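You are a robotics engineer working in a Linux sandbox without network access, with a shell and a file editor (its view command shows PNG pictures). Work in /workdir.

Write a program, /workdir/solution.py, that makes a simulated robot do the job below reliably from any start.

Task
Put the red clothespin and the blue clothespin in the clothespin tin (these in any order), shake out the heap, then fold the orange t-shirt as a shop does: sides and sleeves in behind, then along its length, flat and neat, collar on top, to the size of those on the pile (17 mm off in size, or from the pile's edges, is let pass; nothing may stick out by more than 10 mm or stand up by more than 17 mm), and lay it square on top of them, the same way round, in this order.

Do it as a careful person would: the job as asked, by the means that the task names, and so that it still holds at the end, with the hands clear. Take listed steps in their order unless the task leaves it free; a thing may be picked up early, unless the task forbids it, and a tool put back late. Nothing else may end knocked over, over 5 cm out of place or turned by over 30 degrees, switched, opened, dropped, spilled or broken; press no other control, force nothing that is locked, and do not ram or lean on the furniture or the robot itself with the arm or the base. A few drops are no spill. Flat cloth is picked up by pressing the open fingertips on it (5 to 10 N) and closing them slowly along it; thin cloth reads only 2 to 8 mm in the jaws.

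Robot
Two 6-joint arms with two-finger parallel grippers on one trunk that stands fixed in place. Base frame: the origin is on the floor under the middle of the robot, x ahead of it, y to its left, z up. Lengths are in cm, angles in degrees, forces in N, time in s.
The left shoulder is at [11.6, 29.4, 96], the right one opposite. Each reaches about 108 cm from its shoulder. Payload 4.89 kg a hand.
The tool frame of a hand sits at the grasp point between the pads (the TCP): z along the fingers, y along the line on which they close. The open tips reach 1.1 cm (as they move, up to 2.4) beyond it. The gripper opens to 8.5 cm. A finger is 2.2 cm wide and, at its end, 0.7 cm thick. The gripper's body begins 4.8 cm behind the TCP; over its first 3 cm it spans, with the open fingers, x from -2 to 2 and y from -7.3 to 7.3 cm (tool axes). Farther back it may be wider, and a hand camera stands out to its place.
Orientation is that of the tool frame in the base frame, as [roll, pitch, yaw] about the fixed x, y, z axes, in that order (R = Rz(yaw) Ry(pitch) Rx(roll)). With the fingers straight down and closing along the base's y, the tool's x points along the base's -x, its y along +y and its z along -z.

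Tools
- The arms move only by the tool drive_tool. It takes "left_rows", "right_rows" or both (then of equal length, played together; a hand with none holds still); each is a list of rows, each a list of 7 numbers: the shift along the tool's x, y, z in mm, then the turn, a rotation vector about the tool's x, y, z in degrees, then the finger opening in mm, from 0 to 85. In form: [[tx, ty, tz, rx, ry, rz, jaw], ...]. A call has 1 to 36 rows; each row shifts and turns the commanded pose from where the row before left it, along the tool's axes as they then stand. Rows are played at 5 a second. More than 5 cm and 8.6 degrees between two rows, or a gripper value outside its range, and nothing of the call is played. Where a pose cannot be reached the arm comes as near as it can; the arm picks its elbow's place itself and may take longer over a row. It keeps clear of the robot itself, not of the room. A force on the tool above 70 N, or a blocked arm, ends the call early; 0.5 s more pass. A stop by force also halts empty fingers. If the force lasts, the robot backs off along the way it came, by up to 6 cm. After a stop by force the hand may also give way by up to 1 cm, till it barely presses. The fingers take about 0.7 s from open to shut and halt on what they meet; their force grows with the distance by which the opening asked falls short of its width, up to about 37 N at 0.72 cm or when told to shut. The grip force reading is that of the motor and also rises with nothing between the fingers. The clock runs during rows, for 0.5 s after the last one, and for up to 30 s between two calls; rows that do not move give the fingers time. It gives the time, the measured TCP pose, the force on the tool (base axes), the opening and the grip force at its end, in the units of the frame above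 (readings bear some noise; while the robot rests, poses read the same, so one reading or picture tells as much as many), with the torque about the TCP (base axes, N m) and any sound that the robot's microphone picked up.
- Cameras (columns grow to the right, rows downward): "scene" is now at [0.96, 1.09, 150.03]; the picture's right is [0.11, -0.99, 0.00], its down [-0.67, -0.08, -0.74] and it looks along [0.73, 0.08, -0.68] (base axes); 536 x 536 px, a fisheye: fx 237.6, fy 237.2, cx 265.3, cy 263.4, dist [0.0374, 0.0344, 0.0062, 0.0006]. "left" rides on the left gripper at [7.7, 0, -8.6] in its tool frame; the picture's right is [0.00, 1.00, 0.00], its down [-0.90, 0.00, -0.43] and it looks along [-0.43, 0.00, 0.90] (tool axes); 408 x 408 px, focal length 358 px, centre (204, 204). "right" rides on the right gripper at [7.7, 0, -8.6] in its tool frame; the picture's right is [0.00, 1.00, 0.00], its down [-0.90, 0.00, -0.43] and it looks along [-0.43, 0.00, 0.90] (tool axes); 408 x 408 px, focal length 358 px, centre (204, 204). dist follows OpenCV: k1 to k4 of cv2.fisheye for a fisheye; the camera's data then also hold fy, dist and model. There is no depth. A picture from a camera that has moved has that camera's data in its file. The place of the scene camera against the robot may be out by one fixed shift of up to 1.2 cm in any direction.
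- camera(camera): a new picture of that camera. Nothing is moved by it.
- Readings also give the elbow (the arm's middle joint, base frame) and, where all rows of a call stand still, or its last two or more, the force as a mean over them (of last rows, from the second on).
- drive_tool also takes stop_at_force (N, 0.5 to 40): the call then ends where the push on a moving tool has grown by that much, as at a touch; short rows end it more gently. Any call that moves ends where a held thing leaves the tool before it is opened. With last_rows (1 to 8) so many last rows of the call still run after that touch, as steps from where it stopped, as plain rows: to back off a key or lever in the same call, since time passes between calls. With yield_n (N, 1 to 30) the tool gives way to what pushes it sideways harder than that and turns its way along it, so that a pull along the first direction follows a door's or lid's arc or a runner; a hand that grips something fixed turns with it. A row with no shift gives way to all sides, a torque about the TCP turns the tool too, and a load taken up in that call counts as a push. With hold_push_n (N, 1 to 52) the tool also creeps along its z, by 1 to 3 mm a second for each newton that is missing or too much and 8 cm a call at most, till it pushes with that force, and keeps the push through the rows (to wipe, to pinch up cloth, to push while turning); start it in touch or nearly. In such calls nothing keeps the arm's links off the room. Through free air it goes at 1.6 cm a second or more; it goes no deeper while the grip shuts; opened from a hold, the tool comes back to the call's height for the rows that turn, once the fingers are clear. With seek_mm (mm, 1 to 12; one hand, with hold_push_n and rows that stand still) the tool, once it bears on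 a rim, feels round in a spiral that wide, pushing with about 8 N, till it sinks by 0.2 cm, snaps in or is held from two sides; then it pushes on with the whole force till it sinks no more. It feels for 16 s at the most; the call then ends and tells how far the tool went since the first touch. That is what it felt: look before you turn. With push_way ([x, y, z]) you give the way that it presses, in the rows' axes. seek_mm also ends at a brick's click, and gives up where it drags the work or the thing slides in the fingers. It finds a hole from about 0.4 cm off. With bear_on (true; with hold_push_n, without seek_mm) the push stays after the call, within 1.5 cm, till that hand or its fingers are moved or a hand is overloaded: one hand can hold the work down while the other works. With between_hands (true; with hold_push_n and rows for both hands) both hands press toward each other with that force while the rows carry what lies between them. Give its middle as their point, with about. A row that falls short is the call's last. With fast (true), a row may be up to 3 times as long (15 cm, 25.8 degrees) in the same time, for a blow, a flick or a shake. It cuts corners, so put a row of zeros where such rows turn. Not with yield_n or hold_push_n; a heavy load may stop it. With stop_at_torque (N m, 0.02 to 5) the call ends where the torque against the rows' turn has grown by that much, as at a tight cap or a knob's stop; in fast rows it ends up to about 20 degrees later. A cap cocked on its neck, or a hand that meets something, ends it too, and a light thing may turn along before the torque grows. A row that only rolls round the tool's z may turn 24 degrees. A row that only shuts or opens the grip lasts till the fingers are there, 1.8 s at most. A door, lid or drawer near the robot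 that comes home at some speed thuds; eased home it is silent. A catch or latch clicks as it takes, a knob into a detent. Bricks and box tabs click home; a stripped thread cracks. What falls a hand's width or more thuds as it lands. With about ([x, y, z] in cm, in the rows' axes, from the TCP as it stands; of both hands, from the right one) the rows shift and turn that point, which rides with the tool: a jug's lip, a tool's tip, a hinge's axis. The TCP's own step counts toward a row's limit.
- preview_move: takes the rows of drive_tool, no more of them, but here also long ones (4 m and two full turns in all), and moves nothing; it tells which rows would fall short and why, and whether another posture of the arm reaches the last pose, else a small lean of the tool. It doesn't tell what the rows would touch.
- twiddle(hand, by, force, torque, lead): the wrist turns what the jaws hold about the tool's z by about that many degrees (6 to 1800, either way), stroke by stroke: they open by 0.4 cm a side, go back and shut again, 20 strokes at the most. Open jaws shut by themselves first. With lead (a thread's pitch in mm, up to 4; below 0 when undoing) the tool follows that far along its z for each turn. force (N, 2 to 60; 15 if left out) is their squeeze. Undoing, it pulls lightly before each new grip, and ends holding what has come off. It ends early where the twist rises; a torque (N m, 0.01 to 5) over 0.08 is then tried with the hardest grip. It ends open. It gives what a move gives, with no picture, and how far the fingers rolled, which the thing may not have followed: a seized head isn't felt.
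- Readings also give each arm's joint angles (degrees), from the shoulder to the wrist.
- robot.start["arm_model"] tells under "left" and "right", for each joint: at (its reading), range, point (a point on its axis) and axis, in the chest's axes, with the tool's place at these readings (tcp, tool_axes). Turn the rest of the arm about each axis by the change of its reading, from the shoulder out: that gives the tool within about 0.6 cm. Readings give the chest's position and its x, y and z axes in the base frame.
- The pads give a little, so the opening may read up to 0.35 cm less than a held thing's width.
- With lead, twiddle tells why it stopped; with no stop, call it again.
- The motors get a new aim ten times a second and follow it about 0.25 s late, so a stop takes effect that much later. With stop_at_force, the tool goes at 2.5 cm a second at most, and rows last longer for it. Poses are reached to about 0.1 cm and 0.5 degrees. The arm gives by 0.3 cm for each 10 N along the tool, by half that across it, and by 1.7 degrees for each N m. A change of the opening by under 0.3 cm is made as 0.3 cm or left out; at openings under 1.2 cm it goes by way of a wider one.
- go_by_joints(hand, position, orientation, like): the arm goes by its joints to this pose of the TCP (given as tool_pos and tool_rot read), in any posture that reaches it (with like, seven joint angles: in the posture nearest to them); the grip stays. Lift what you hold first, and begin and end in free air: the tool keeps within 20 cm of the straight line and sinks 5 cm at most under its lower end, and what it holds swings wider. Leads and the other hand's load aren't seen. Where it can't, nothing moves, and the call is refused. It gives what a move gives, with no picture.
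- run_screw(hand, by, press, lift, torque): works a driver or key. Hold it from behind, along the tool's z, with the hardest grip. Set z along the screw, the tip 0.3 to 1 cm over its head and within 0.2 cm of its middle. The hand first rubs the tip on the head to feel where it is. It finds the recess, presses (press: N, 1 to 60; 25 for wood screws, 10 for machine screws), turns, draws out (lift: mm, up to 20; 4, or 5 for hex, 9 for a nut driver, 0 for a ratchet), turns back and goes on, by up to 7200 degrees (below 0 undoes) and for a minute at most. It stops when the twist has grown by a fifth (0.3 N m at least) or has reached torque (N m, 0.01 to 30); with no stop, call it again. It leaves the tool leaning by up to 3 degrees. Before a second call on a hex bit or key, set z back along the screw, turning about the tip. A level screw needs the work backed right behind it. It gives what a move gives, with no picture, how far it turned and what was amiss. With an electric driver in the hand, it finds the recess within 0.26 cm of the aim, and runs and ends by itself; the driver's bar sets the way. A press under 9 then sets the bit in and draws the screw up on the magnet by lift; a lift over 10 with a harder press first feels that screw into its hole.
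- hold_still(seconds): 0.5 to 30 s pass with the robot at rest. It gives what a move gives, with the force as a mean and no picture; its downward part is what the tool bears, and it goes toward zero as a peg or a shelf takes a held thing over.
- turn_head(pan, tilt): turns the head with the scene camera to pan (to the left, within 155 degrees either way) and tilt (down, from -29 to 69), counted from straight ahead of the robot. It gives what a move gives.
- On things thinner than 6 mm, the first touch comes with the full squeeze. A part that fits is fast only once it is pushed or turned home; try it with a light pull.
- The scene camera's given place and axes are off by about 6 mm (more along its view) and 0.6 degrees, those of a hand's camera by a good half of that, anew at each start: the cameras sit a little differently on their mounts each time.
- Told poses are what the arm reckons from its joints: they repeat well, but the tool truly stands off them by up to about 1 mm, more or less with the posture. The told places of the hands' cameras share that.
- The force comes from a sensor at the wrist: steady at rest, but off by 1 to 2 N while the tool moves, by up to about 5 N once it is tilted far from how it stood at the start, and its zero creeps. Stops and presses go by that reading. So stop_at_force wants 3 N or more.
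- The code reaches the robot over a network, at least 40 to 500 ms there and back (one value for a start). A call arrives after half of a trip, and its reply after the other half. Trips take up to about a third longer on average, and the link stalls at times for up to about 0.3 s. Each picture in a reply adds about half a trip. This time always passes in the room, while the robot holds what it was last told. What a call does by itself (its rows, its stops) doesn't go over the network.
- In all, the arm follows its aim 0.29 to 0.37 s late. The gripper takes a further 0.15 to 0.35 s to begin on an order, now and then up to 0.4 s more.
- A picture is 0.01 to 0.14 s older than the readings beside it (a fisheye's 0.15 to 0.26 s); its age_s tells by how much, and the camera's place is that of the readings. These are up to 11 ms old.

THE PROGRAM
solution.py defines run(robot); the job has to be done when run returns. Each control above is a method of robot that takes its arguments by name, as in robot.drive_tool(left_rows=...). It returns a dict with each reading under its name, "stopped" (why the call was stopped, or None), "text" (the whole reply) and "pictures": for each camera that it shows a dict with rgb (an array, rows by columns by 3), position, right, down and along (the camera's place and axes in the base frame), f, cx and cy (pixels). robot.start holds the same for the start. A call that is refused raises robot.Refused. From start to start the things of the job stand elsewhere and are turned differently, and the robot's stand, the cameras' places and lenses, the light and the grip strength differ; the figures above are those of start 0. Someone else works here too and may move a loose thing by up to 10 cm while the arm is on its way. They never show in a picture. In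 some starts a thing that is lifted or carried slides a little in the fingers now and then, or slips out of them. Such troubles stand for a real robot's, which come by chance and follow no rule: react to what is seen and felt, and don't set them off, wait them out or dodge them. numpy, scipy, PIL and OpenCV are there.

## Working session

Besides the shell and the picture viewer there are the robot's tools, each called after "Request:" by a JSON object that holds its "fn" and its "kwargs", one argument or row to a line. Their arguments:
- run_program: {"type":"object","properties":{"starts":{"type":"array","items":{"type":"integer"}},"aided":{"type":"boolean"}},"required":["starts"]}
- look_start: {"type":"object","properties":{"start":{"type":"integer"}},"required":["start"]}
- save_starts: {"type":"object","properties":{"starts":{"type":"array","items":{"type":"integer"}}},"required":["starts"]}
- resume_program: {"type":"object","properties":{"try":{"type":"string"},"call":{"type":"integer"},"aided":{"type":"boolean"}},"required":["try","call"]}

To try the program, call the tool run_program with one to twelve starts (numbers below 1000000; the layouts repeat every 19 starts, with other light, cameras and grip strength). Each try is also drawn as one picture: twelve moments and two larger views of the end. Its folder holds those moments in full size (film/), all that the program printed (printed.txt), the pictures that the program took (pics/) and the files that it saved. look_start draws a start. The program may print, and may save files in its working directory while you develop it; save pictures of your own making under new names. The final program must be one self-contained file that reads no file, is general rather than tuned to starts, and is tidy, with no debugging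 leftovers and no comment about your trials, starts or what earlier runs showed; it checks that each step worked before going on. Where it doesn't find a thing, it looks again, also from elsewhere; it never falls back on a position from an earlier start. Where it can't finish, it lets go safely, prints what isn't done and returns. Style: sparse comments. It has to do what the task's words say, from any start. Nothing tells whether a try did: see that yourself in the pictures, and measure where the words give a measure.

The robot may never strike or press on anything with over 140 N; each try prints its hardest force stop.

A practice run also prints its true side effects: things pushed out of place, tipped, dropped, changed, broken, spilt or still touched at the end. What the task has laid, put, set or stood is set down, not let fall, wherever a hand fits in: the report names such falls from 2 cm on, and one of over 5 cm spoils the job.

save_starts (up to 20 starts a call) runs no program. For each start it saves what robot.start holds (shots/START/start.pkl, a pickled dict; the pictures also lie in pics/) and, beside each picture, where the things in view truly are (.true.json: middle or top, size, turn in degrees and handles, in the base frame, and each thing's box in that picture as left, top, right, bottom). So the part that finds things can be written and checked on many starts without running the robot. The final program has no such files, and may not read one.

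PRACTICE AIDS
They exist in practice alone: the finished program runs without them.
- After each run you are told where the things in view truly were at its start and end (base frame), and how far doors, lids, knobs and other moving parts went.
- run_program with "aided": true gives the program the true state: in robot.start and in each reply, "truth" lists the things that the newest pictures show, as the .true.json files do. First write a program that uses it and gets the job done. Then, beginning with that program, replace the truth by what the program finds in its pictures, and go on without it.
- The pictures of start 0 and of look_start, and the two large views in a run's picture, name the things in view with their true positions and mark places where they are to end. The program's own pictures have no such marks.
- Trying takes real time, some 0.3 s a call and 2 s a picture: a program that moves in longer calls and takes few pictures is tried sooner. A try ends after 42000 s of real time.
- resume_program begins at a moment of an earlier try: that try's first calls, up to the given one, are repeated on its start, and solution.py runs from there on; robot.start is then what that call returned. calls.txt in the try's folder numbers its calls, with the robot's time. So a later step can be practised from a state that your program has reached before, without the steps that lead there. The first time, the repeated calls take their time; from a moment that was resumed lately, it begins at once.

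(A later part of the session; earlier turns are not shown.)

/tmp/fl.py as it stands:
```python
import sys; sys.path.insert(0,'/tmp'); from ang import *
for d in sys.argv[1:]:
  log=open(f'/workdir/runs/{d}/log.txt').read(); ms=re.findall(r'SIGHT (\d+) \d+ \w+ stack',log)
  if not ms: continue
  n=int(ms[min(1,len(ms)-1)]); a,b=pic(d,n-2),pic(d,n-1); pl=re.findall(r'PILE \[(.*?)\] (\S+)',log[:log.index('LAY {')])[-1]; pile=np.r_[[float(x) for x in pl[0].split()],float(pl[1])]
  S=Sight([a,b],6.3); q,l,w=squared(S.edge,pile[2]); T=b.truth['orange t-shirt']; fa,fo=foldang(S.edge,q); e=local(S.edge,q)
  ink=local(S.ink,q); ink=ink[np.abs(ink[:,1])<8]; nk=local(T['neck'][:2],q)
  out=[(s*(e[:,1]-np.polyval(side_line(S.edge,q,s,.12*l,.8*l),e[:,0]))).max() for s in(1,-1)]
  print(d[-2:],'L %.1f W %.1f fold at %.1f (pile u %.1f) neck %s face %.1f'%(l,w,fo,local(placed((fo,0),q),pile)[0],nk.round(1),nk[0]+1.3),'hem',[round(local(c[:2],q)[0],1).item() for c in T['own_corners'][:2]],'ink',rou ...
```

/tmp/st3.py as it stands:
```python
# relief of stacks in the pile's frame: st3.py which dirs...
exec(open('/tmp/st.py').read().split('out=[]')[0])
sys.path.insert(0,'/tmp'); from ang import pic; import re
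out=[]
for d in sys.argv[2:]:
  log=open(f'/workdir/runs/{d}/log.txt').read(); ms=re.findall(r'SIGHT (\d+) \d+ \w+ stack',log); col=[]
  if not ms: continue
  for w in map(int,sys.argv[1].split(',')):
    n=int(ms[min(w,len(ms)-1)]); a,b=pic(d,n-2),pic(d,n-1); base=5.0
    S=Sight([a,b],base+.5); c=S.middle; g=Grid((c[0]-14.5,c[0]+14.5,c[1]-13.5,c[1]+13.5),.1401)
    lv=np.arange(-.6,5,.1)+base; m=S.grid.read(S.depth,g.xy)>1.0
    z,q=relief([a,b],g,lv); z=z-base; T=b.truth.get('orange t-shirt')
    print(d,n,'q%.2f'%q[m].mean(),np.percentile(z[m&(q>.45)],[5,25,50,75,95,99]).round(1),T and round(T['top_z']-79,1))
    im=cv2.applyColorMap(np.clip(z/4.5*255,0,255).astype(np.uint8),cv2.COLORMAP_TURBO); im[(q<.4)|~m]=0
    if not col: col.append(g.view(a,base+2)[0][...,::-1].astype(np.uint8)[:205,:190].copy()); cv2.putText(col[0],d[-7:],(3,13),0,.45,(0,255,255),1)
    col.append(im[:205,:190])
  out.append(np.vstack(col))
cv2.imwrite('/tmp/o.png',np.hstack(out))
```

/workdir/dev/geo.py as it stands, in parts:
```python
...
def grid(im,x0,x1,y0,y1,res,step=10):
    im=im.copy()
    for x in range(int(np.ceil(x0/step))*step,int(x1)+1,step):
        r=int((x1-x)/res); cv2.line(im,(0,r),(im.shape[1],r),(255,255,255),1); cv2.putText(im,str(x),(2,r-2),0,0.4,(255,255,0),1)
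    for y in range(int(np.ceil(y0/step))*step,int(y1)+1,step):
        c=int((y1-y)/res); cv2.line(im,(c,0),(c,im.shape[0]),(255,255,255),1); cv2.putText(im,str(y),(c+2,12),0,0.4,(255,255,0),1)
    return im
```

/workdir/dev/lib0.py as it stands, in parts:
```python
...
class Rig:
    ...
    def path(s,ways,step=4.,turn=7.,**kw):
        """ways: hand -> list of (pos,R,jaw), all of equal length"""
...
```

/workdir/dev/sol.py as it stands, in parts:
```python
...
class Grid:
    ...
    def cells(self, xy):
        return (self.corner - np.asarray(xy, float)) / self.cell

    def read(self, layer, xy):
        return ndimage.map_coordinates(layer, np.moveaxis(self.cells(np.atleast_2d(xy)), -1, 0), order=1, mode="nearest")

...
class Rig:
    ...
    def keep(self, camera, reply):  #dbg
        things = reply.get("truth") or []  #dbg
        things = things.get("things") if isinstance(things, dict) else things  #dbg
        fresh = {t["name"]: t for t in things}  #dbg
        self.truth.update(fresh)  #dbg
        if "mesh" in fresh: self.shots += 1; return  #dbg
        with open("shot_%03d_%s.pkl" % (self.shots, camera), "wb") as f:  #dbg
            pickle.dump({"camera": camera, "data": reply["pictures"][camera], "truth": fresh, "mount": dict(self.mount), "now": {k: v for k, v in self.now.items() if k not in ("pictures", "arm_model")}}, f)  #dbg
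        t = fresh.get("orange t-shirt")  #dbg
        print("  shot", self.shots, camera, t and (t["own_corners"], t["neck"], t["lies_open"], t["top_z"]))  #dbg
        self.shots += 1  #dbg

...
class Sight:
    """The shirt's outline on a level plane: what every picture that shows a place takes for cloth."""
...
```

```bash
cd /workdir/runs; cat > /tmp/sm.sh <<'E'
for d in "$@"; do echo "== $d: $(grep "^SIGHT" $d/log.txt | awk 'NF>4{printf "%s ", $5}' | sed 's/stack //g') $(grep -o "^\[[0-9.]*|[0-9]*\]" $d/log.txt | tail -1)"; grep "^FAR EDGE\|^STRIP\|packet [0-9]\|^STACK\|Not done\|anew\|Error\|^TAKE\|stopped\|other arm" $d/log.txt | sed "s/array//g; s/\([0-9]\.[0-9][0-9][0-9]\)[0-9]*/\1/g; s/{'name.*top_z': \([0-9.]*\).*/top \1/" | grep -v "touch\|push on" | cut -c1-190; done
E
bash /tmp/sm.sh 011_start{31..42}
```

```text
== 011_start31: line line spread spread side spread spread line spread  [419.4|7294]
  stopped: stopped in row 14 (left hand): the force on the tool changed by as much as was asked; the commanded pose now lies on the row's line, as far along as the tool got
  stopped: stopped in row 8 (left hand): the force on the tool changed by as much as was asked; the commanded pose now lies on the row's line, as far along as the tool got
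  stopped: stopped in row 10 (right hand): the force on the tool changed by as much as was asked; the commanded pose now lies on the row's line, as far along as the tool got
Taking hold anew: the cloth is not in the fingers
  stopped: stopped in row 11 (left hand): the force on the tool changed by as much as was asked; the commanded pose now lies on the row's line, as far along as the tool got
  stopped: stopped in row 9 (left hand): the force on the tool changed by as much as was asked; the commanded pose now lies on the row's line, as far along as the tool got
  stopped: stopped in row 11 (left hand): the force on the tool changed by as much as was asked; the commanded pose now lies on the row's line, as far along as the tool got
Not done: folding the t-shirt onto the pile (the t-shirt did not come to lie open)
== 011_start32: line line spread side side fold fold length packet  [406.6|6469]
  stopped: stopped in row 13 (left hand): the force on the tool changed by as much as was asked; the commanded pose now lies on the row's line, as far along as the tool got
  stopped: stopped in row 10 (left hand): the force on the tool changed by as much as was asked; the commanded pose now lies on the row's line, as far along as the tool got
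  stopped: stopped in row 7 (left hand): the force on the tool changed by as much as was asked; the commanded pose now lies on the row's line, as far along as the tool got
  stopped: stopped in row 6 (right hand): the force on the tool changed by as much as was asked; the commanded pose now lies on the row's line, as far along as the tool got
FAR EDGE off [-2.0, 0.4] [ 83.7 -12.   92.1]
STRIP [ 85.5 -12.4  94.5] 43.066 18.426 [([0.015, 8.252]), ([-0.018, -7.889])]
SIGHT 52 349 True packet 20.7 x 18.1
TAKE 0 34 -6 52 5.228
STACK [22.5 18.9] [22.6 18.8] [-0.2 -0.6] 0.1 [[-0.2, -0.6], [-0.1, -0.7], [-0.2, -0.5], [-0.2, -0.6]] out 0.2 hump 1.0 top 82.3
STACK [22.6 18.9] [22.6 18.8] [-0.1 -0.6] -0.2 [[-0.1, -0.5], [-0.2, -0.6], [-0.1, -0.6], [-0.1, -0.7]] out 0.2 hump 1.1 top 82.2
== 011_start33: line line spread side side side fold  [351.3|5749]
  stopped: stopped in row 14 (left hand): the force on the tool changed by as much as was asked; the commanded pose now lies on the row's line, as far along as the tool got
  stopped: stopped in row 8 (right hand): the force on the tool changed by as much as was asked; the commanded pose now lies on the row's line, as far along as the tool got
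  stopped: stopped in row 11 (right hand): the force on the tool changed by as much as was asked; the commanded pose now lies on the row's line, as far along as the tool got
  stopped: stopped in row 7 (right hand): the force on the tool changed by as much as was asked; the commanded pose now lies on the row's line, as far along as the tool got
  stopped: stopped in row 9 (left hand): the force on the tool changed by as much as was asked; the commanded pose now lies on the row's line, as far along as the tool got
FAR EDGE off [-1.8, 2.2] [ 83.6 -10.2  89.6]
Not done: folding the t-shirt onto the pile (the first side lies askew)
== 011_start34: line line spread side side side side side smooth smooth smooth  [428.1|7505]
  stopped: stopped in row 14 (left hand): the force on the tool changed by as much as was asked; the commanded pose now lies on the row's line, as far along as the tool got
  stopped: stopped in row 9 (right hand): the force on the tool changed by as much as was asked; the commanded pose now lies on the row's line, as far along as the tool got
  stopped: stopped in row 11 (right hand): the force on the tool changed by as much as was asked; the commanded pose now lies on the row's line, as far along as the tool got
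  stopped: stopped in row 7 (right hand): the force on the tool changed by as much as was asked; the commanded pose now lies on the row's line, as far along as the tool got
  stopped: stopped in row 6 (right hand): the force on the tool changed by as much as was asked; the commanded pose now lies on the row's line, as far along as the tool got
  stopped: stopped in row 24 (left hand): the force on the tool changed by as much as was asked; the commanded pose now lies on the row's line, as far along as the tool got
  stopped: stopped in row 12 (left hand): the force on the tool changed by as much as was asked; the commanded pose now lies on the row's line, as far along as the tool got
Not done: folding the t-shirt onto the pile (the t-shirt did not come to lie open)
== 011_start35: line line spread side line spread spread line  [386.2|7273]
  stopped: stopped in row 14 (left hand): the force on the tool changed by as much as was asked; the commanded pose now lies on the row's line, as far along as the tool got
  stopped: stopped in row 8 (left hand): the force on the tool changed by as much as was asked; the commanded pose now lies on the row's line, as far along as the tool got
Taking hold anew: the cloth is not in the fingers
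  stopped: stopped in row 8 (right hand): the force on the tool changed by as much as was asked; the commanded pose now lies on the row's line, as far along as the tool got
  stopped: stopped in row 8 (right hand): the force on the tool changed by as much as was asked; the commanded pose now lies on the row's line, as far along as the tool got
Not done: folding the t-shirt onto the pile (the t-shirt did not come to lie open)
== 011_start36: line line spread side fold fold length packet  [451.4|7381]
  stopped: stopped in row 14 (left hand): the force on the tool changed by as much as was asked; the commanded pose now lies on the row's line, as far along as the tool got
  stopped: stopped in row 8 (left hand): the held thing left the tool; the commanded pose is now the measured one
  stopped: stopped in row 8 (right hand): the force on the tool changed by as much as was asked; the commanded pose now lies on the row's line, as far along as the tool got
  stopped: stopped in row 8 (left hand): the force on the tool changed by as much as was asked; the commanded pose now lies on the row's line, as far along as the tool got
FAR EDGE off [-0.5, 1.0] [ 84.1 -11.   89.5]
STRIP [ 85.  -11.4  91.4] 43.305 18.244 [([0.024, 8.192]), ([-0.024, -7.317])]
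SIGHT 49 343 True packet 21.4 x 17.9
TAKE 0 34 -9 52 5.649
STACK [22.6 18.8] [22.7 18.8] [0.2 0. ] -0.8 [[0.4, 0.2], [0.1, 0.2], [0.3, -0.1], [0.0, -0.1]] out 0.2 hump 1.0 top 82.6
STACK [22.7 18.7] [22.7 18.8] [ 0.2 -0. ] -0.9 [[0.4, 0.1], [0.1, 0.2], [0.4, -0.2], [0.1, -0.1]] out 0.2 hump 1.0 top 82.5
STACK [22.6 18.8] [22.7 18.8] [ 0.2 -0. ] 0.4 [[0.2, -0.1], [0.3, -0.1], [0.1, 0.1], [0.2, 0.0]] out 0.2 hump 1.0 top 82.2
== 011_start37: line line spread side smooth side smooth smooth fold fold length packet  [440.2|6836]
  stopped: stopped in row 13 (left hand): the force on the tool changed by as much as was asked; the commanded pose now lies on the row's line, as far along as the tool got
  stopped: stopped in row 11 (right hand): the force on the tool changed by as much as was asked; the commanded pose now lies on the row's line, as far along as the tool got
  stopped: stopped in row 8 (right hand): the force on the tool changed by as much as was asked; the commanded pose now lies on the row's line, as far along as the tool got
  stopped: stopped in row 6 (left hand): the force on the tool changed by as much as was asked; the commanded pose now lies on the row's line, as far along as the tool got
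FAR EDGE off [0.1, -1.3] [ 85.6 -14.2  93.6]
STRIP [ 85.6 -15.3  91.4] 43.461 18.090 [([0.04 , 7.464]), ([-0.043, -7.176])]
SIGHT 58 343 True packet 21.3 x 17.7
TAKE 6 34 -6 52 4.666
STACK [23.  18.8] [22.7 18.8] [ 0.4 -0.1] 0.3 [[0.2, -0.1], [0.3, -0.1], [0.5, -0.0], [0.6, 0.0]] out 0.1 hump 1.2 top 82.5
STACK [23.1 18.8] [22.7 18.8] [ 0.5 -0.1] 0.6 [[0.2, -0.2], [0.4, -0.2], [0.6, -0.0], [0.8, 0.0]] out 0.2 hump 1.1 top 82.5
== 011_start38: line line spread side side side side side smooth smooth fold fold length packet  [561.9|8945]
  stopped: stopped in row 13 (left hand): the force on the tool changed by as much as was asked; the commanded pose now lies on the row's line, as far along as the tool got
  stopped: stopped in row 13 (left hand): the force on the tool changed by as much as was asked; the commanded pose now lies on the row's line, as far along as the tool got
  stopped: stopped in row 9 (left hand): the force on the tool changed by as much as was asked; the commanded pose now lies on the row's line, as far along as the tool got
  stopped: stopped in row 13 (right hand): the force on the tool changed by as much as was asked; the commanded pose now lies on the row's line, as far along as the tool got
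  stopped: stopped in row 5 (left hand): the force on the tool changed by as much as was asked; the commanded pose now lies on the row's line, as far along as the tool got
  stopped: stopped in row 10 (left hand): the force on the tool changed by as much as was asked; the commanded pose now lies on the row's line, as far along as the tool got
  stopped: stopped in row 6 (right hand): the force on the tool changed by as much as was asked; the commanded pose now lies on the row's line, as far along as the tool got
FAR EDGE off [-0.4, 1.1] [ 85.2 -13.2  92.6]
STRIP [ 86.3 -13.7  95.8] 43.464 17.946 [([0.029, 7.874]), ([-0.03 , -7.426])]
SIGHT 65 339 True packet 21.6 x 18.3
TAKE 0 34 -9 52 5.213
STACK [21.  17.9] [22.8 19.1] [-0.4 -0.3] 3.8 [[-0.1, -1.6], [1.1, -0.4], [-1.9, -0.2], [-0.8, 1.0]] out 0.2 hump 0.5 top 82.2
STACK [21.2 18. ] [22.8 19.1] [-0.4 -0.3] 3.6 [[-0.1, -1.5], [1.0, -0.4], [-1.8, -0.2], [-0.7, 0.9]] out 0.1 hump 0.4 top 82.2
Not done: folding the t-shirt onto the pile (the pile is not in view)
== 011_start39: line line spread spread side side fold fold length packet  [511.1|8053]
  stopped: stopped in row 13 (left hand): the force on the tool changed by as much as was asked; the commanded pose now lies on the row's line, as far along as the tool got
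  stopped: stopped in row 8 (left hand): the held thing left the tool; the commanded pose is now the measured one
  stopped: stopped in row 9 (left hand): the force on the tool changed by as much as was asked; the commanded pose now lies on the row's line, as far along as the tool got
  stopped: stopped in row 8 (left hand): the force on the tool changed by as much as was asked; the commanded pose now lies on the row's line, as far along as the tool got
  stopped: stopped in row 15 (left hand): the force on the tool changed by as much as was asked; the commanded pose now lies on the row's line, as far along as the tool got
  stopped: stopped in row 9 (left hand): the force on the tool changed by as much as was asked; the commanded pose now lies on the row's line, as far along as the tool got
FAR EDGE off [-1.4, 0.9] [ 84.7 -12.   92.3]
STRIP [ 85.  -12.6  94.4] 43.782 17.824 [([0.015, 8.347]), ([-0.017, -8.117])]
SIGHT 58 346 True packet 21.1 x 18.1
TAKE 0 34 -6 52 5.373
STACK [21.7 17.8] [22.3 18.6] [-0.1 -0. ] 1.7 [[-0.0, -0.8], [0.5, 0.1], [-0.7, -0.1], [-0.2, 0.7]] out 0.1 hump 1.0 top 82.6
STACK [21.7 17.8] [22.3 18.6] [-0.1 -0.1] 1.9 [[-0.1, -0.8], [0.5, -0.0], [-0.7, -0.1], [-0.1, 0.7]] out 0.1 hump 0.9 top 82.2
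== 011_start40: line line spread side spread side fold fold length packet  [510.5|7846]
  stopped: stopped in row 14 (left hand): the force on the tool changed by as much as was asked; the commanded pose now lies on the row's line, as far along as the tool got
  stopped: stopped in row 10 (right hand): the force on the tool changed by as much as was asked; the commanded pose now lies on the row's line, as far along as the tool got
  stopped: stopped in row 14 (left hand): the force on the tool changed by as much as was asked; the commanded pose now lies on the row's line, as far along as the tool got
  stopped: stopped in row 13 (right hand): the force on the tool changed by as much as was asked; the commanded pose now lies on the row's line, as far along as the tool got
  stopped: stopped in row 9 (left hand): the force on the tool changed by as much as was asked; the commanded pose now lies on the row's line, as far along as the tool got
FAR EDGE off [-1.6, 1.3] [ 83.3 -11.5  88.2]
STRIP [ 84.4 -12.   90.8] 43.572 17.056 [([7.000e-03, 7.998e+00]), ([ 2.000e-03, -8.193e+00])]
SIGHT 54 331 True packet 21.0 x 17.2
TAKE 0 38 -6 52 4.891
STACK [21.8 17.1] [22.3 18.7] [-0.3 -0.2] 2.8 [[-0.4, -1.5], [0.4, 0.1], [-1.0, -0.4], [-0.2, 1.2]] out 0.3 hump 1.2 top 82.7
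STACK [21.9 17.2] [22.3 18.7] [-0.2 -0.1] 2.8 [[-0.4, -1.4], [0.4, 0.1], [-0.9, -0.4], [-0.1, 1.2]] out 0.3 hump 0.9 top 82.3
Not done: folding the t-shirt onto the pile (the t-shirt is not folded to size)
== 011_start41: line line spread spread side side side side fold fold length packet  [596.1|9247]
  stopped: stopped in row 14 (left hand): the force on the tool changed by as much as was asked; the commanded pose now lies on the row's line, as far along as the tool got
  stopped: stopped in row 13 (right hand): the force on the tool changed by as much as was asked; the commanded pose now lies on the row's line, as far along as the tool got
  stopped: stopped in row 12 (right hand): the force on the tool changed by as much as was asked; the commanded pose now lies on the row's line, as far along as the tool got
  stopped: stopped in row 8 (right hand): the force on the tool changed by as much as was asked; the commanded pose now lies on the row's line, as far along as the tool got
  stopped: stopped in row 5 (left hand): the force on the tool changed by as much as was asked; the commanded pose now lies on the row's line, as far along as the tool got
  stopped: stopped in row 5 (left hand): the force on the tool changed by as much as was asked; the commanded pose now lies on the row's line, as far along as the tool got
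  stopped: stopped in row 6 (right hand): the force on the tool changed by as much as was asked; the commanded pose now lies on the row's line, as far along as the tool got
FAR EDGE off [-0.9, 1.0] [ 84.5 -11.1  90.8]
STRIP [ 85.1 -11.7  93.6] 43.482 18.331 [([0.021, 8.269]), ([-0.024, -8.096])]
SIGHT 60 351 True packet 20.6 x 18.6
TAKE 0 38 -6 52 4.879
STACK [22.2 18.6] [22.7 19. ] [-0.4  0.3] -1.4 [[0.1, 0.4], [-0.3, 0.7], [-0.4, -0.2], [-0.9, 0.2]] out 0.3 hump 0.9 top 82.4
STACK [22.2 18.7] [22.7 19. ] [-0.4  0.3] -1.1 [[0.0, 0.4], [-0.3, 0.6], [-0.5, -0.0], [-0.8, 0.2]] out 0.3 hump 0.9 top 82.4
STACK [22.4 18.8] [22.7 19. ] [-0.4  0.3] -0.8 [[-0.0, 0.4], [-0.3, 0.6], [-0.4, 0.1], [-0.7, 0.2]] out 0.2 hump 1.0 top 82.0
== 011_start42: line line spread side side fold fold length packet  [448.1|7434]
  stopped: stopped in row 13 (left hand): the force on the tool changed by as much as was asked; the commanded pose now lies on the row's line, as far along as the tool got
  stopped: stopped in row 8 (left hand): the held thing left the tool; the commanded pose is now the measured one
  stopped: stopped in row 10 (left hand): the force on the tool changed by as much as was asked; the commanded pose now lies on the row's line, as far along as the tool got
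  stopped: stopped in row 11 (right hand): the force on the tool changed by as much as was asked; the commanded pose now lies on the row's line, as far along as the tool got
  stopped: stopped in row 13 (left hand): the force on the tool changed by as much as was asked; the commanded pose now lies on the row's line, as far along as the tool got
FAR EDGE off [-0.8, 1.9] [ 84.3 -11.   90.8]
STRIP [ 84.6 -11.3  93.6] 42.573 17.967 [([0.033, 7.716]), ([-0.036, -7.611])]
SIGHT 52 349 True packet 21.3 x 18.1
TAKE 0 38 -6 52 4.834
STACK [22.5 18.6] [22.8 18.9] [-0.4  0.4] 3.5 [[-0.8, -0.5], [0.3, -0.1], [-1.1, 0.9], [-0.0, 1.3]] out 0.2 hump 1.1 top 82.3
STACK [22.7 18.6] [22.8 18.9] [-0.3  0.4] 3.7 [[-0.8, -0.5], [0.4, -0.2], [-1.0, 0.9], [0.2, 1.2]] out 0.2 hump 0.7 top 82.2
```

```bash
cd /workdir/runs; sed -i 's/grep -v "touch\\|push on"/grep -v "as was asked"/' /tmp/sm.sh; for k in {31..42}; do echo "$k $(head -1 011_start$k/log.txt | sed 's/.*after at 0x[0-9a-f]*>//')"; done | tr '\n' ' '; echo; awk '/^REPORT/{n++} n>=2' 011_start38/log.txt | cut -c1-170 | head -32; cat ../dev/rows.py; cd /workdir/runs; python3 ../dev/rows.py 0.5 0 9 011_start{31,35,34,38,41}
```

```text
31 } 32 , 'rise': -0.7} 33 , 'within': 3.0} 34 , 'hem_tilt': 14, 'cleartest': 1} 35 , 'sidepat': 1} 36 , 'within': 3.0, 'sidepat': 1} 37 } 38 , 'cleartest': 1} 39 } 40 } 41 , 'sidepat': 1} 42 , 'beyond': 1.5} 
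REPORT the t-shirt is not folded to size
[542.0|8882]   drive11  left [70.13, 10.73, 120.05] [-179.9, -0.1, 90.2] F [0.2, -0.1, -0.5] w 8.5 0.1
[542.0|8882]   drive11  right [69.95, -30.73, 119.98] [-180.0, 0.2, -90.3] F [0.0, -0.3, 0.0] w 8.46 0.1
  shot 81 left ([[91.0, -15.4, 80.2], [91.7, -21.9, 79.5], [85.0, -13.6, 80.2], [83.7, -22.8, 80.8]], [92.3, -19.8, 79.2], 0.27, 82.2)
  shot 82 right ([[91.0, -15.4, 80.2], [91.7, -21.9, 79.5], [85.0, -13.6, 80.2], [83.7, -22.8, 80.8]], [92.3, -19.8, 79.2], 0.27, 82.2)
SIGHT 83 346 True 
[546.7|8898]   drive11  left [56.13, 43.88, 103.9] [-179.9, 0.4, 90.2] F [0.3, -0.3, -0.2] w 8.5 0.1
[546.7|8898]   drive11  right [77.57, -17.24, 103.37] [-179.9, -6.2, 179.9] F [0.3, -0.1, 1.2] w 8.46 0.0
  shot 83 right ([[91.0, -15.4, 80.2], [91.7, -21.9, 79.5], [85.0, -13.6, 80.2], [83.7, -22.8, 80.8]], [92.3, -19.8, 79.2], 0.27, 82.2)
[549.1|8906]   drive6  right [67.93, -37.99, 99.93] [-180.0, -0.1, -180.0] F [0.5, 0.2, 0.4] w 8.46 0.0
  shot 84 right ([[91.0, -15.4, 80.2], [91.7, -21.9, 79.5], [85.0, -13.6, 80.2], [83.7, -22.8, 80.8]], [92.3, -19.8, 79.2], 0.27, 82.2)
[550.7|8911]   drive3  right [80.06, -41.96, 102.05] [-180.0, -0.3, -180.0] F [0.2, 0.0, 0.2] w 8.46 0.0
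  shot 85 right ([[91.0, -15.4, 80.2], [91.7, -21.9, 79.5], [85.0, -13.6, 80.2], [83.7, -22.8, 80.8]], [92.3, -19.8, 79.2], 0.27, 82.2)
[553.0|8918]   drive6  right [65.96, -22.01, 99.89] [-179.8, 0.6, 179.9] F [0.5, -0.5, 0.1] w 8.46 0.0
  shot 86 right ([[91.0, -15.4, 80.2], [91.7, -21.9, 79.5], [85.0, -13.6, 80.2], [83.7, -22.8, 80.8]], [92.3, -19.8, 79.2], 0.27, 82.2)
[555.5|8926]   drive7  right [62.11, -50.03, 97.94] [179.6, -0.3, -180.0] F [-0.1, -0.5, 0.5] w 8.46 0.0
  shot 87 right ([[91.0, -15.4, 80.2], [91.7, -21.9, 79.5], [85.0, -13.6, 80.2], [83.7, -22.8, 80.8]], [92.3, -19.8, 79.2], 0.27, 82.2)
[558.3|8934]   drive9  right [81.94, -19.85, 103.87] [-179.9, -0.2, -180.0] F [-0.1, -0.5, 0.3] w 8.46 0.1
  shot 88 right ([[91.0, -15.4, 80.2], [91.7, -21.9, 79.5], [85.0, -13.6, 80.2], [83.7, -22.8, 80.8]], [92.3, -19.8, 79.2], 0.27, 82.2)
Not done: folding the t-shirt onto the pile (the pile is not in view)
[561.9|8945]   drive8  left [55.97, 44.08, 103.98] [-179.8, 0.0, 90.2] F [0.3, -0.2, -0.3] w 8.5 0.1
[561.9|8945]   drive8  right [56.11, -44.1, 103.94] [-179.8, 0.3, 180.0] F [0.4, -0.1, 0.6] w 8.46 0.0
import sys,glob,cv2,numpy as np
# rows.py scale first count dirs...   one row of top views per dir
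scale,first,n=float(sys.argv[1]),int(sys.argv[2]),int(sys.argv[3]); rows=[]
for d in sys.argv[4:]:
    fs=sorted(glob.glob(d+'/top_*.png'))[first:][:n]; ims=[]
    for f in fs:
        im=cv2.imread(f)[:305,:400]; im=cv2.resize(im,None,fx=scale,fy=scale,interpolation=cv2.INTER_AREA); cv2.putText(im,d.split('start')[-1]+'/'+f[-6:-4],(2,12),0,0.42,(0,255,255),1); ims.append(im)
    if ims: rows.append(np.hstack(ims+[ims[0]*0]*(n-len(ims))))
cv2.imwrite('/tmp/o.png',np.vstack(rows))
```

View /tmp/o.png

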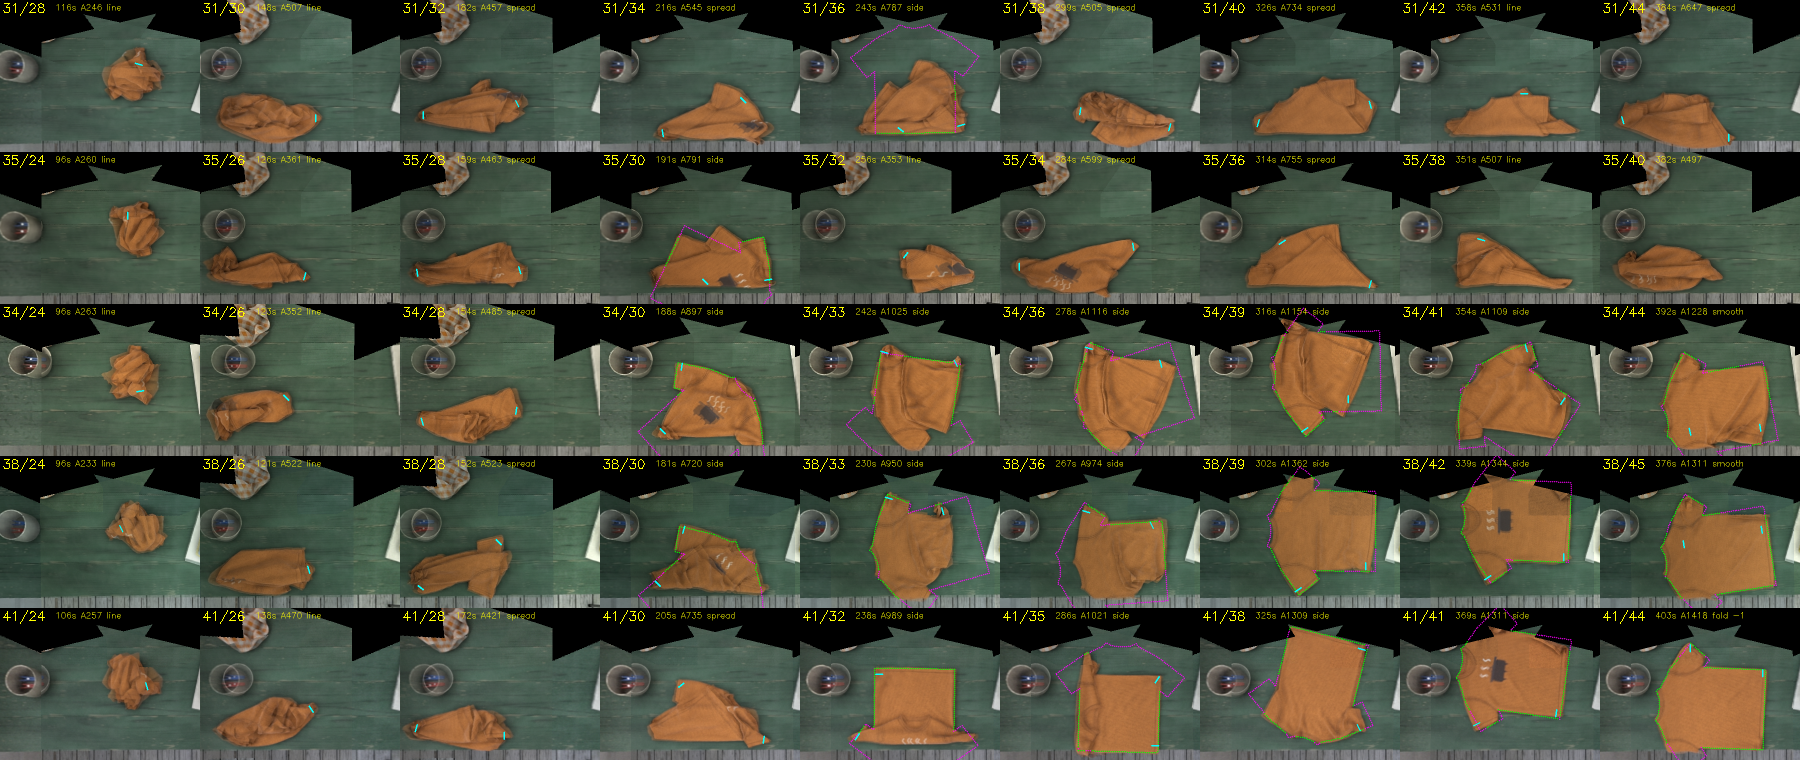

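```bash
cd /workdir/runs; for k in 31 35; do awk '/^SIGHT.*side/{f=1} f{print} /Taking hold/{exit}' 011_start$k/log.txt | cut -c1-150; done; cat > /tmp/bv.py <<'E'
# bv.py cols dir:n ... top views with truth corners (hem cyan, cuffs yellow, neck white)
import sys; sys.path.insert(0,'/tmp'); from ang import *
ims=[]; cols=int(sys.argv[1])
for a in sys.argv[2:]:
    d,n=a.split(':'); n=int(n); p=pic(d,n-1); im=cv2.imread(f'/workdir/runs/{d}/top_{n:03d}.png')[:330]; im=cv2.resize(im,None,fx=1.2,fy=1.2); im=np.clip((im.astype(float)-40)*1.5,0,255).astype(np.uint8)
    T=p.truth.get('orange t-shirt')
    if T:
        for q,c in zip(T['own_corners']+[T['neck']],[(255,0,0)]*2+[(0,255,255)]*2+[(255,255,255)]):
            r,cc=Sight.grid.cells(q[:2]); cv2.circle(im,(int((cc-20)*1.2),int((r-55)*1.2)),4,c,-1)
    im=im[100:,30:].copy(); cv2.putText(im,a,(3,13),0,.45,(0,255,255),1); ims.append(im)
ims+=[ims[0]*0]*(-len(ims)%cols)
cv2.imwrite('/tmp/o.png',np.vstack([np.hstack(ims[i:i+cols]) for i in range(0,len(ims),cols)]))
E
python3 /tmp/bv.py 4 011_start31:{32,34,36,38,40,42,44,46} 011_start35:{28,30,34,36,38} 011_start34:{33,36} 011_start38:33
```

```text
SIGHT 36 787 True side
CROSSED 176
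[247.6|3504]   drive16  left [56.0, 44.0, 103.94] [179.9, 0.1, 89.8] F [0.1, 0.1, 0.5] w 8.51 0.0
[247.6|3504]   drive16  right [63.04, 14.96, 82.09] [-179.8, -0.3, 140.5] F [-0.3, -0.3, -1.0] w 2.57 0.0
[249.2|3525]   drive4  right [63.39, 14.87, 74.34] [179.4, 0.1, 140.6] F [-1.4, -0.2, 6.8] w 2.61 0.5
[253.6|3623]   drive8  right [63.33, 14.78, 78.52] [179.7, -0.1, 140.9] F [-0.2, -0.2, -1.4] w 0.2 42.3
[256.8|3696]   drive11  right [56.62, -32.21, 80.08] [-179.8, -0.3, -131.5] F [0.2, 0.5, -1.2] w 0.2 42.7
[260.4|3813]   drive13  left [64.92, -9.29, 81.73] [-179.5, -0.2, 44.8] F [0.0, 0.7, 0.6] w 2.61 0.0
[262.0|3850]   drive4  left [65.1, -9.41, 74.06] [179.9, 0.1, 44.4] F [0.1, 0.5, 0.0] w 2.61 0.1
[265.6|3924]   drive8  left [65.06, -9.4, 78.37] [179.9, 0.0, 44.4] F [0.3, -0.1, -0.1] w 0.0 34.4
MISSED ['left']
[267.7|3976]   drive6  left [65.71, -8.08, 74.01] [179.9, 0.0, 44.9] F [-0.2, 0.2, 0.5] w 3.0 0.0
[271.5|4111]   drive9  left [65.81, -8.11, 78.35] [179.9, 0.0, 44.9] F [-0.2, 0.1, -0.4] w 0.0 34.3
MISSED ['left']
[273.5|4175]   drive6  left [66.45, -6.77, 73.99] [180.0, 0.0, 44.4] F [-0.3, 0.3, 1.1] w 3.4 0.0
[277.8|4283]   drive9  left [66.43, -6.74, 78.37] [180.0, 0.0, 44.4] F [-0.1, 0.3, 0.2] w 0.0 34.3
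MISSED ['left']
Taking hold anew: the cloth is not in the fingers
SIGHT 30 791 True side
CROSSED 178
[196.4|3114]   drive17  left [56.06, 43.87, 103.91] [179.6, 0.4, 89.9] F [-0.4, -0.7, -0.1] w 8.51 0.1
[196.4|3114]   drive17  right [63.07, 12.95, 81.91] [-179.9, 0.3, 136.9] F [-0.3, -0.3, -0.4] w 2.59 0.1
[198.1|3137]   drive4  right [63.28, 13.07, 74.45] [179.7, -0.2, 136.9] F [-1.5, -0.8, 7.6] w 2.59 0.1
[206.5|3429]   drive8  right [63.26, 13.06, 78.57] [179.9, -0.3, 136.9] F [-0.1, -0.2, -0.2] w 0.19 26.8
[210.6|3521]   drive12  right [55.37, -35.87, 80.09] [-180.0, -0.3, -134.0] F [0.0, 0.0, -0.5] w 0.19 26.6
[215.1|3602]   drive14  left [63.92, -12.09, 81.98] [-179.9, 0.3, 40.8] F [-0.4, -0.5, -0.1] w 2.59 0.0
[216.9|3635]   drive4  left [64.03, -12.19, 74.03] [179.9, -0.2, 40.8] F [-0.6, 0.0, 2.2] w 2.59 0.1
[221.0|3711]   drive8  left [64.05, -12.28, 78.27] [180.0, -0.2, 40.8] F [-0.2, 0.1, -0.1] w 0.0 22.2
MISSED ['left']
[223.0|3785]   drive6  left [64.51, -10.83, 74.03] [180.0, -0.2, 40.8] F [-0.7, -0.6, -0.1] w 3.01 0.1
[227.1|3888]   drive9  left [64.6, -10.73, 78.34] [-180.0, 0.1, 40.8] F [-0.1, -0.2, -0.4] w 0.0 20.4
MISSED ['left']
[229.1|3929]   drive6  left [65.25, -9.53, 74.06] [-180.0, 0.1, 40.8] F [-0.1, -0.4, 0.4] w 3.39 0.1
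[233.3|4038]   drive9  left [65.27, -9.47, 78.42] [-180.0, 0.0, 40.9] F [-0.3, -0.5, 0.0] w 0.0 21.3
MISSED ['left']
Taking hold anew: the cloth is not in the fingers
```

View /tmp/o.png

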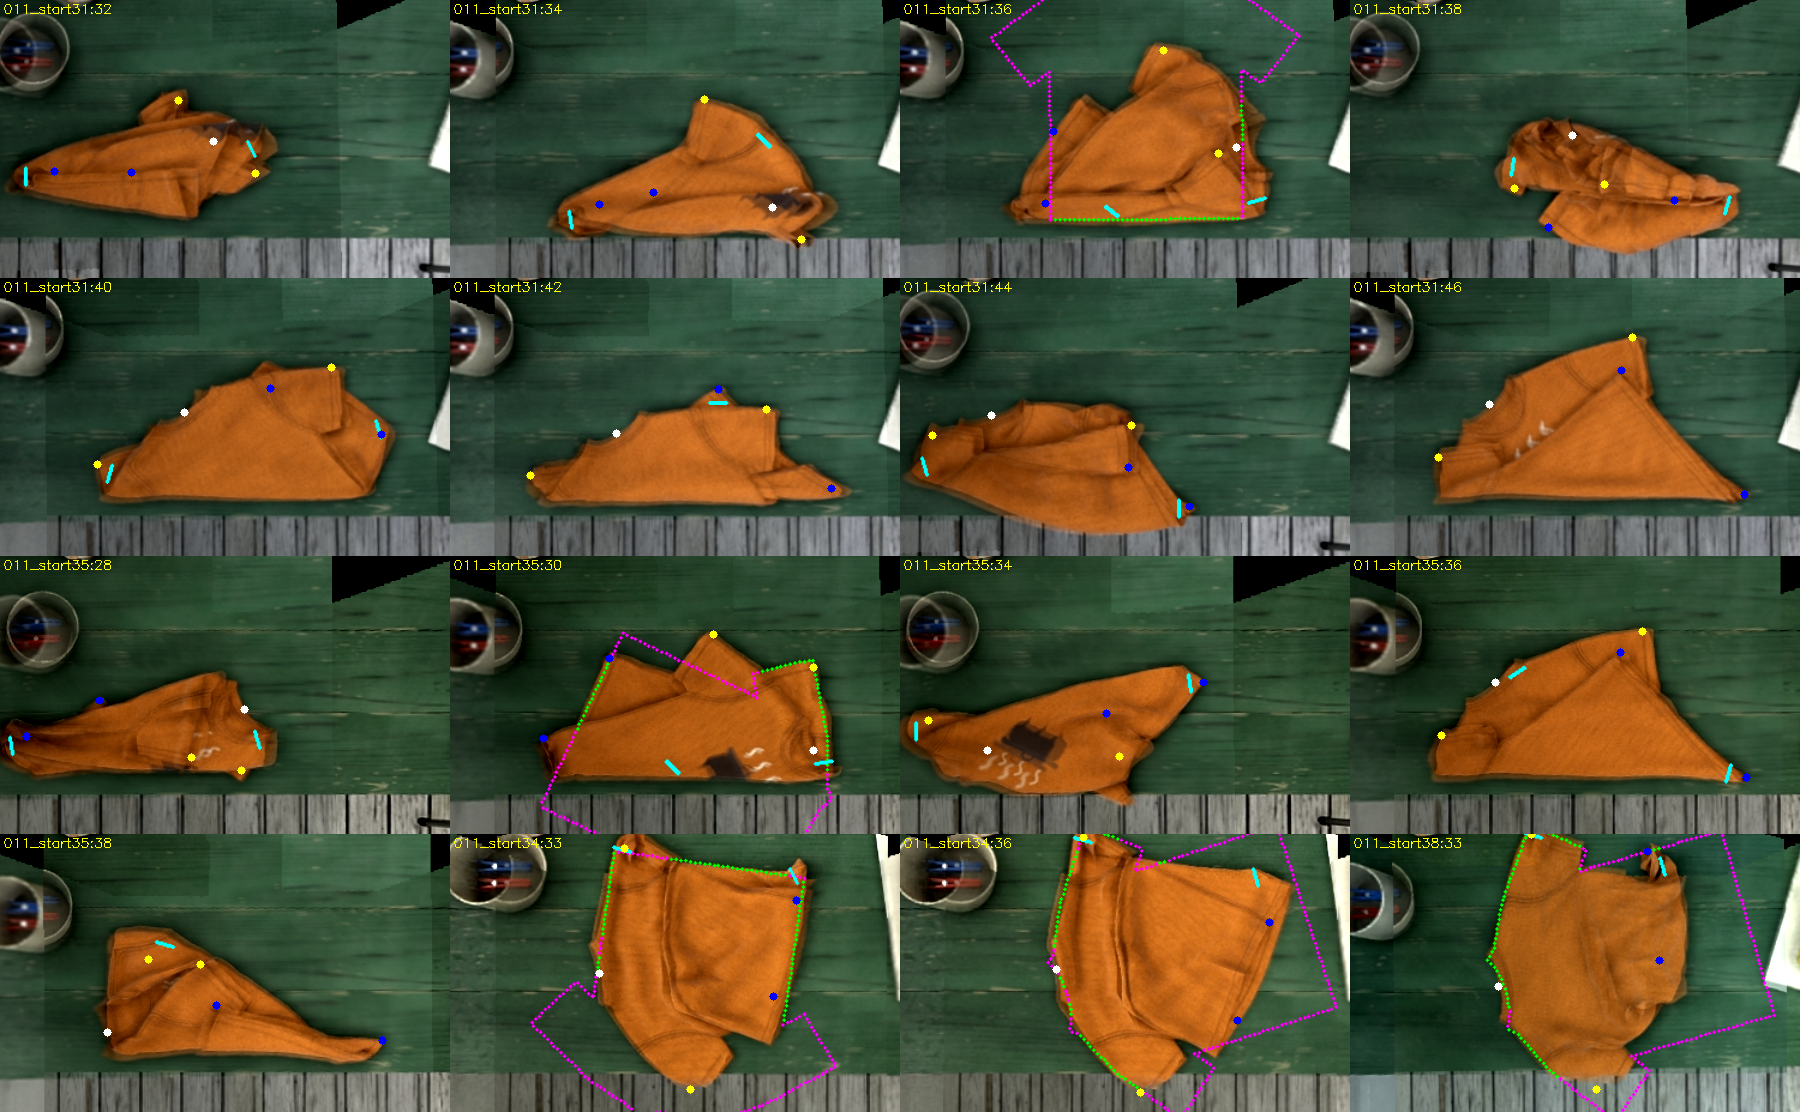

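```bash
cd /workdir/runs; python3 /tmp/fl.py 011_start{31..42} | cut -c1-150; python3 /tmp/st3.py 0,9 011_start{31..42} >/dev/null; cp /tmp/o.png /tmp/o1.png; python3 - <<'E'
import cv2,re,numpy as np
ims=[]
for tag in ('fold -1','fold 1','length'):
  row=[]
  for k in (32,33,36,37,38,39,40,41,42):
    log=open(f'011_start{k}/log.txt').read(); m=re.findall(r'SIGHT (\d+) \d+ \w+ '+tag,log) or re.findall(r'SIGHT (\d+)',log)
    im=cv2.imread(f'011_start{k}/top_{int(m[-1]):03d}.png')[55:300,85:375]; im=cv2.resize(im,(210,177),interpolation=cv2.INTER_AREA); cv2.putText(im,str(k),(3,13),0,.45,(0,255,255),1); row.append(im)
  ims.append(np.hstack(row))
a=np.vstack(ims); b=cv2.imread('/tmp/o1.png'); cv2.imwrite('/tmp/o.png',np.vstack([a,np.pad(b,((0,0),(0,a.shape[1]-b.shape[1]),(0,0)))]))
E
```

```text
32 L 22.6 W 18.9 fold at 0.1 (pile u -11.3) neck [21.6 -0.2] face 22.9 hem [18.9, 21.6] ink 53 [ 6.9 -1.1] neck-ink 14.7 out [0.2 0.1] cam 41.8
36 L 22.7 W 18.7 fold at 0.2 (pile u -10.9) neck [21.9  0.1] face 23.2 hem [18.7, 20.8] ink 50 [ 6.9 -0. ] neck-ink 14.9 out [0.2 0.2] cam 42.6
37 L 23.1 W 18.8 fold at 0.2 (pile u -10.8) neck [22.2 -2.3] face 23.5 hem [18.0, 20.8] ink 52 [ 6.9 -1.2] neck-ink 15.3 out [0.3 0. ] cam 42.3
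38 L 21.2 W 18.0 fold at 0.2 (pile u -10.8) neck [21.6 -0.8] face 22.9 hem [19.6, 21.3] ink 65 [ 7.  -0.3] neck-ink 14.5 out [0.1 0.1] cam 40.4
39 L 21.7 W 17.8 fold at 0.1 (pile u -10.9) neck [21.   0.5] face 22.3 hem [20.1, 19.7] ink 48 [6.7 0.1] neck-ink 14.3 out [0.1 0.1] cam 43.5
40 L 21.9 W 17.2 fold at 0.2 (pile u -11.0) neck [20.9  0.2] face 22.2 hem [20.0, 18.9] ink 49 [ 6.9 -0.7] neck-ink 14.1 out [0.3 0.1] cam 42.6
41 L 22.2 W 18.7 fold at 0.1 (pile u -11.4) neck [21.7  0.5] face 23.0 hem [19.7, 19.7] ink 55 [7.3 0.2] neck-ink 14.5 out [0.1 0.3] cam 40.9
42 L 22.7 W 18.6 fold at 0.2 (pile u -11.4) neck [22.3  0.8] face 23.6 hem [18.9, 19.2] ink 53 [ 7.9 -0.2] neck-ink 14.3 out [0.2 0.1] cam 41.2
```

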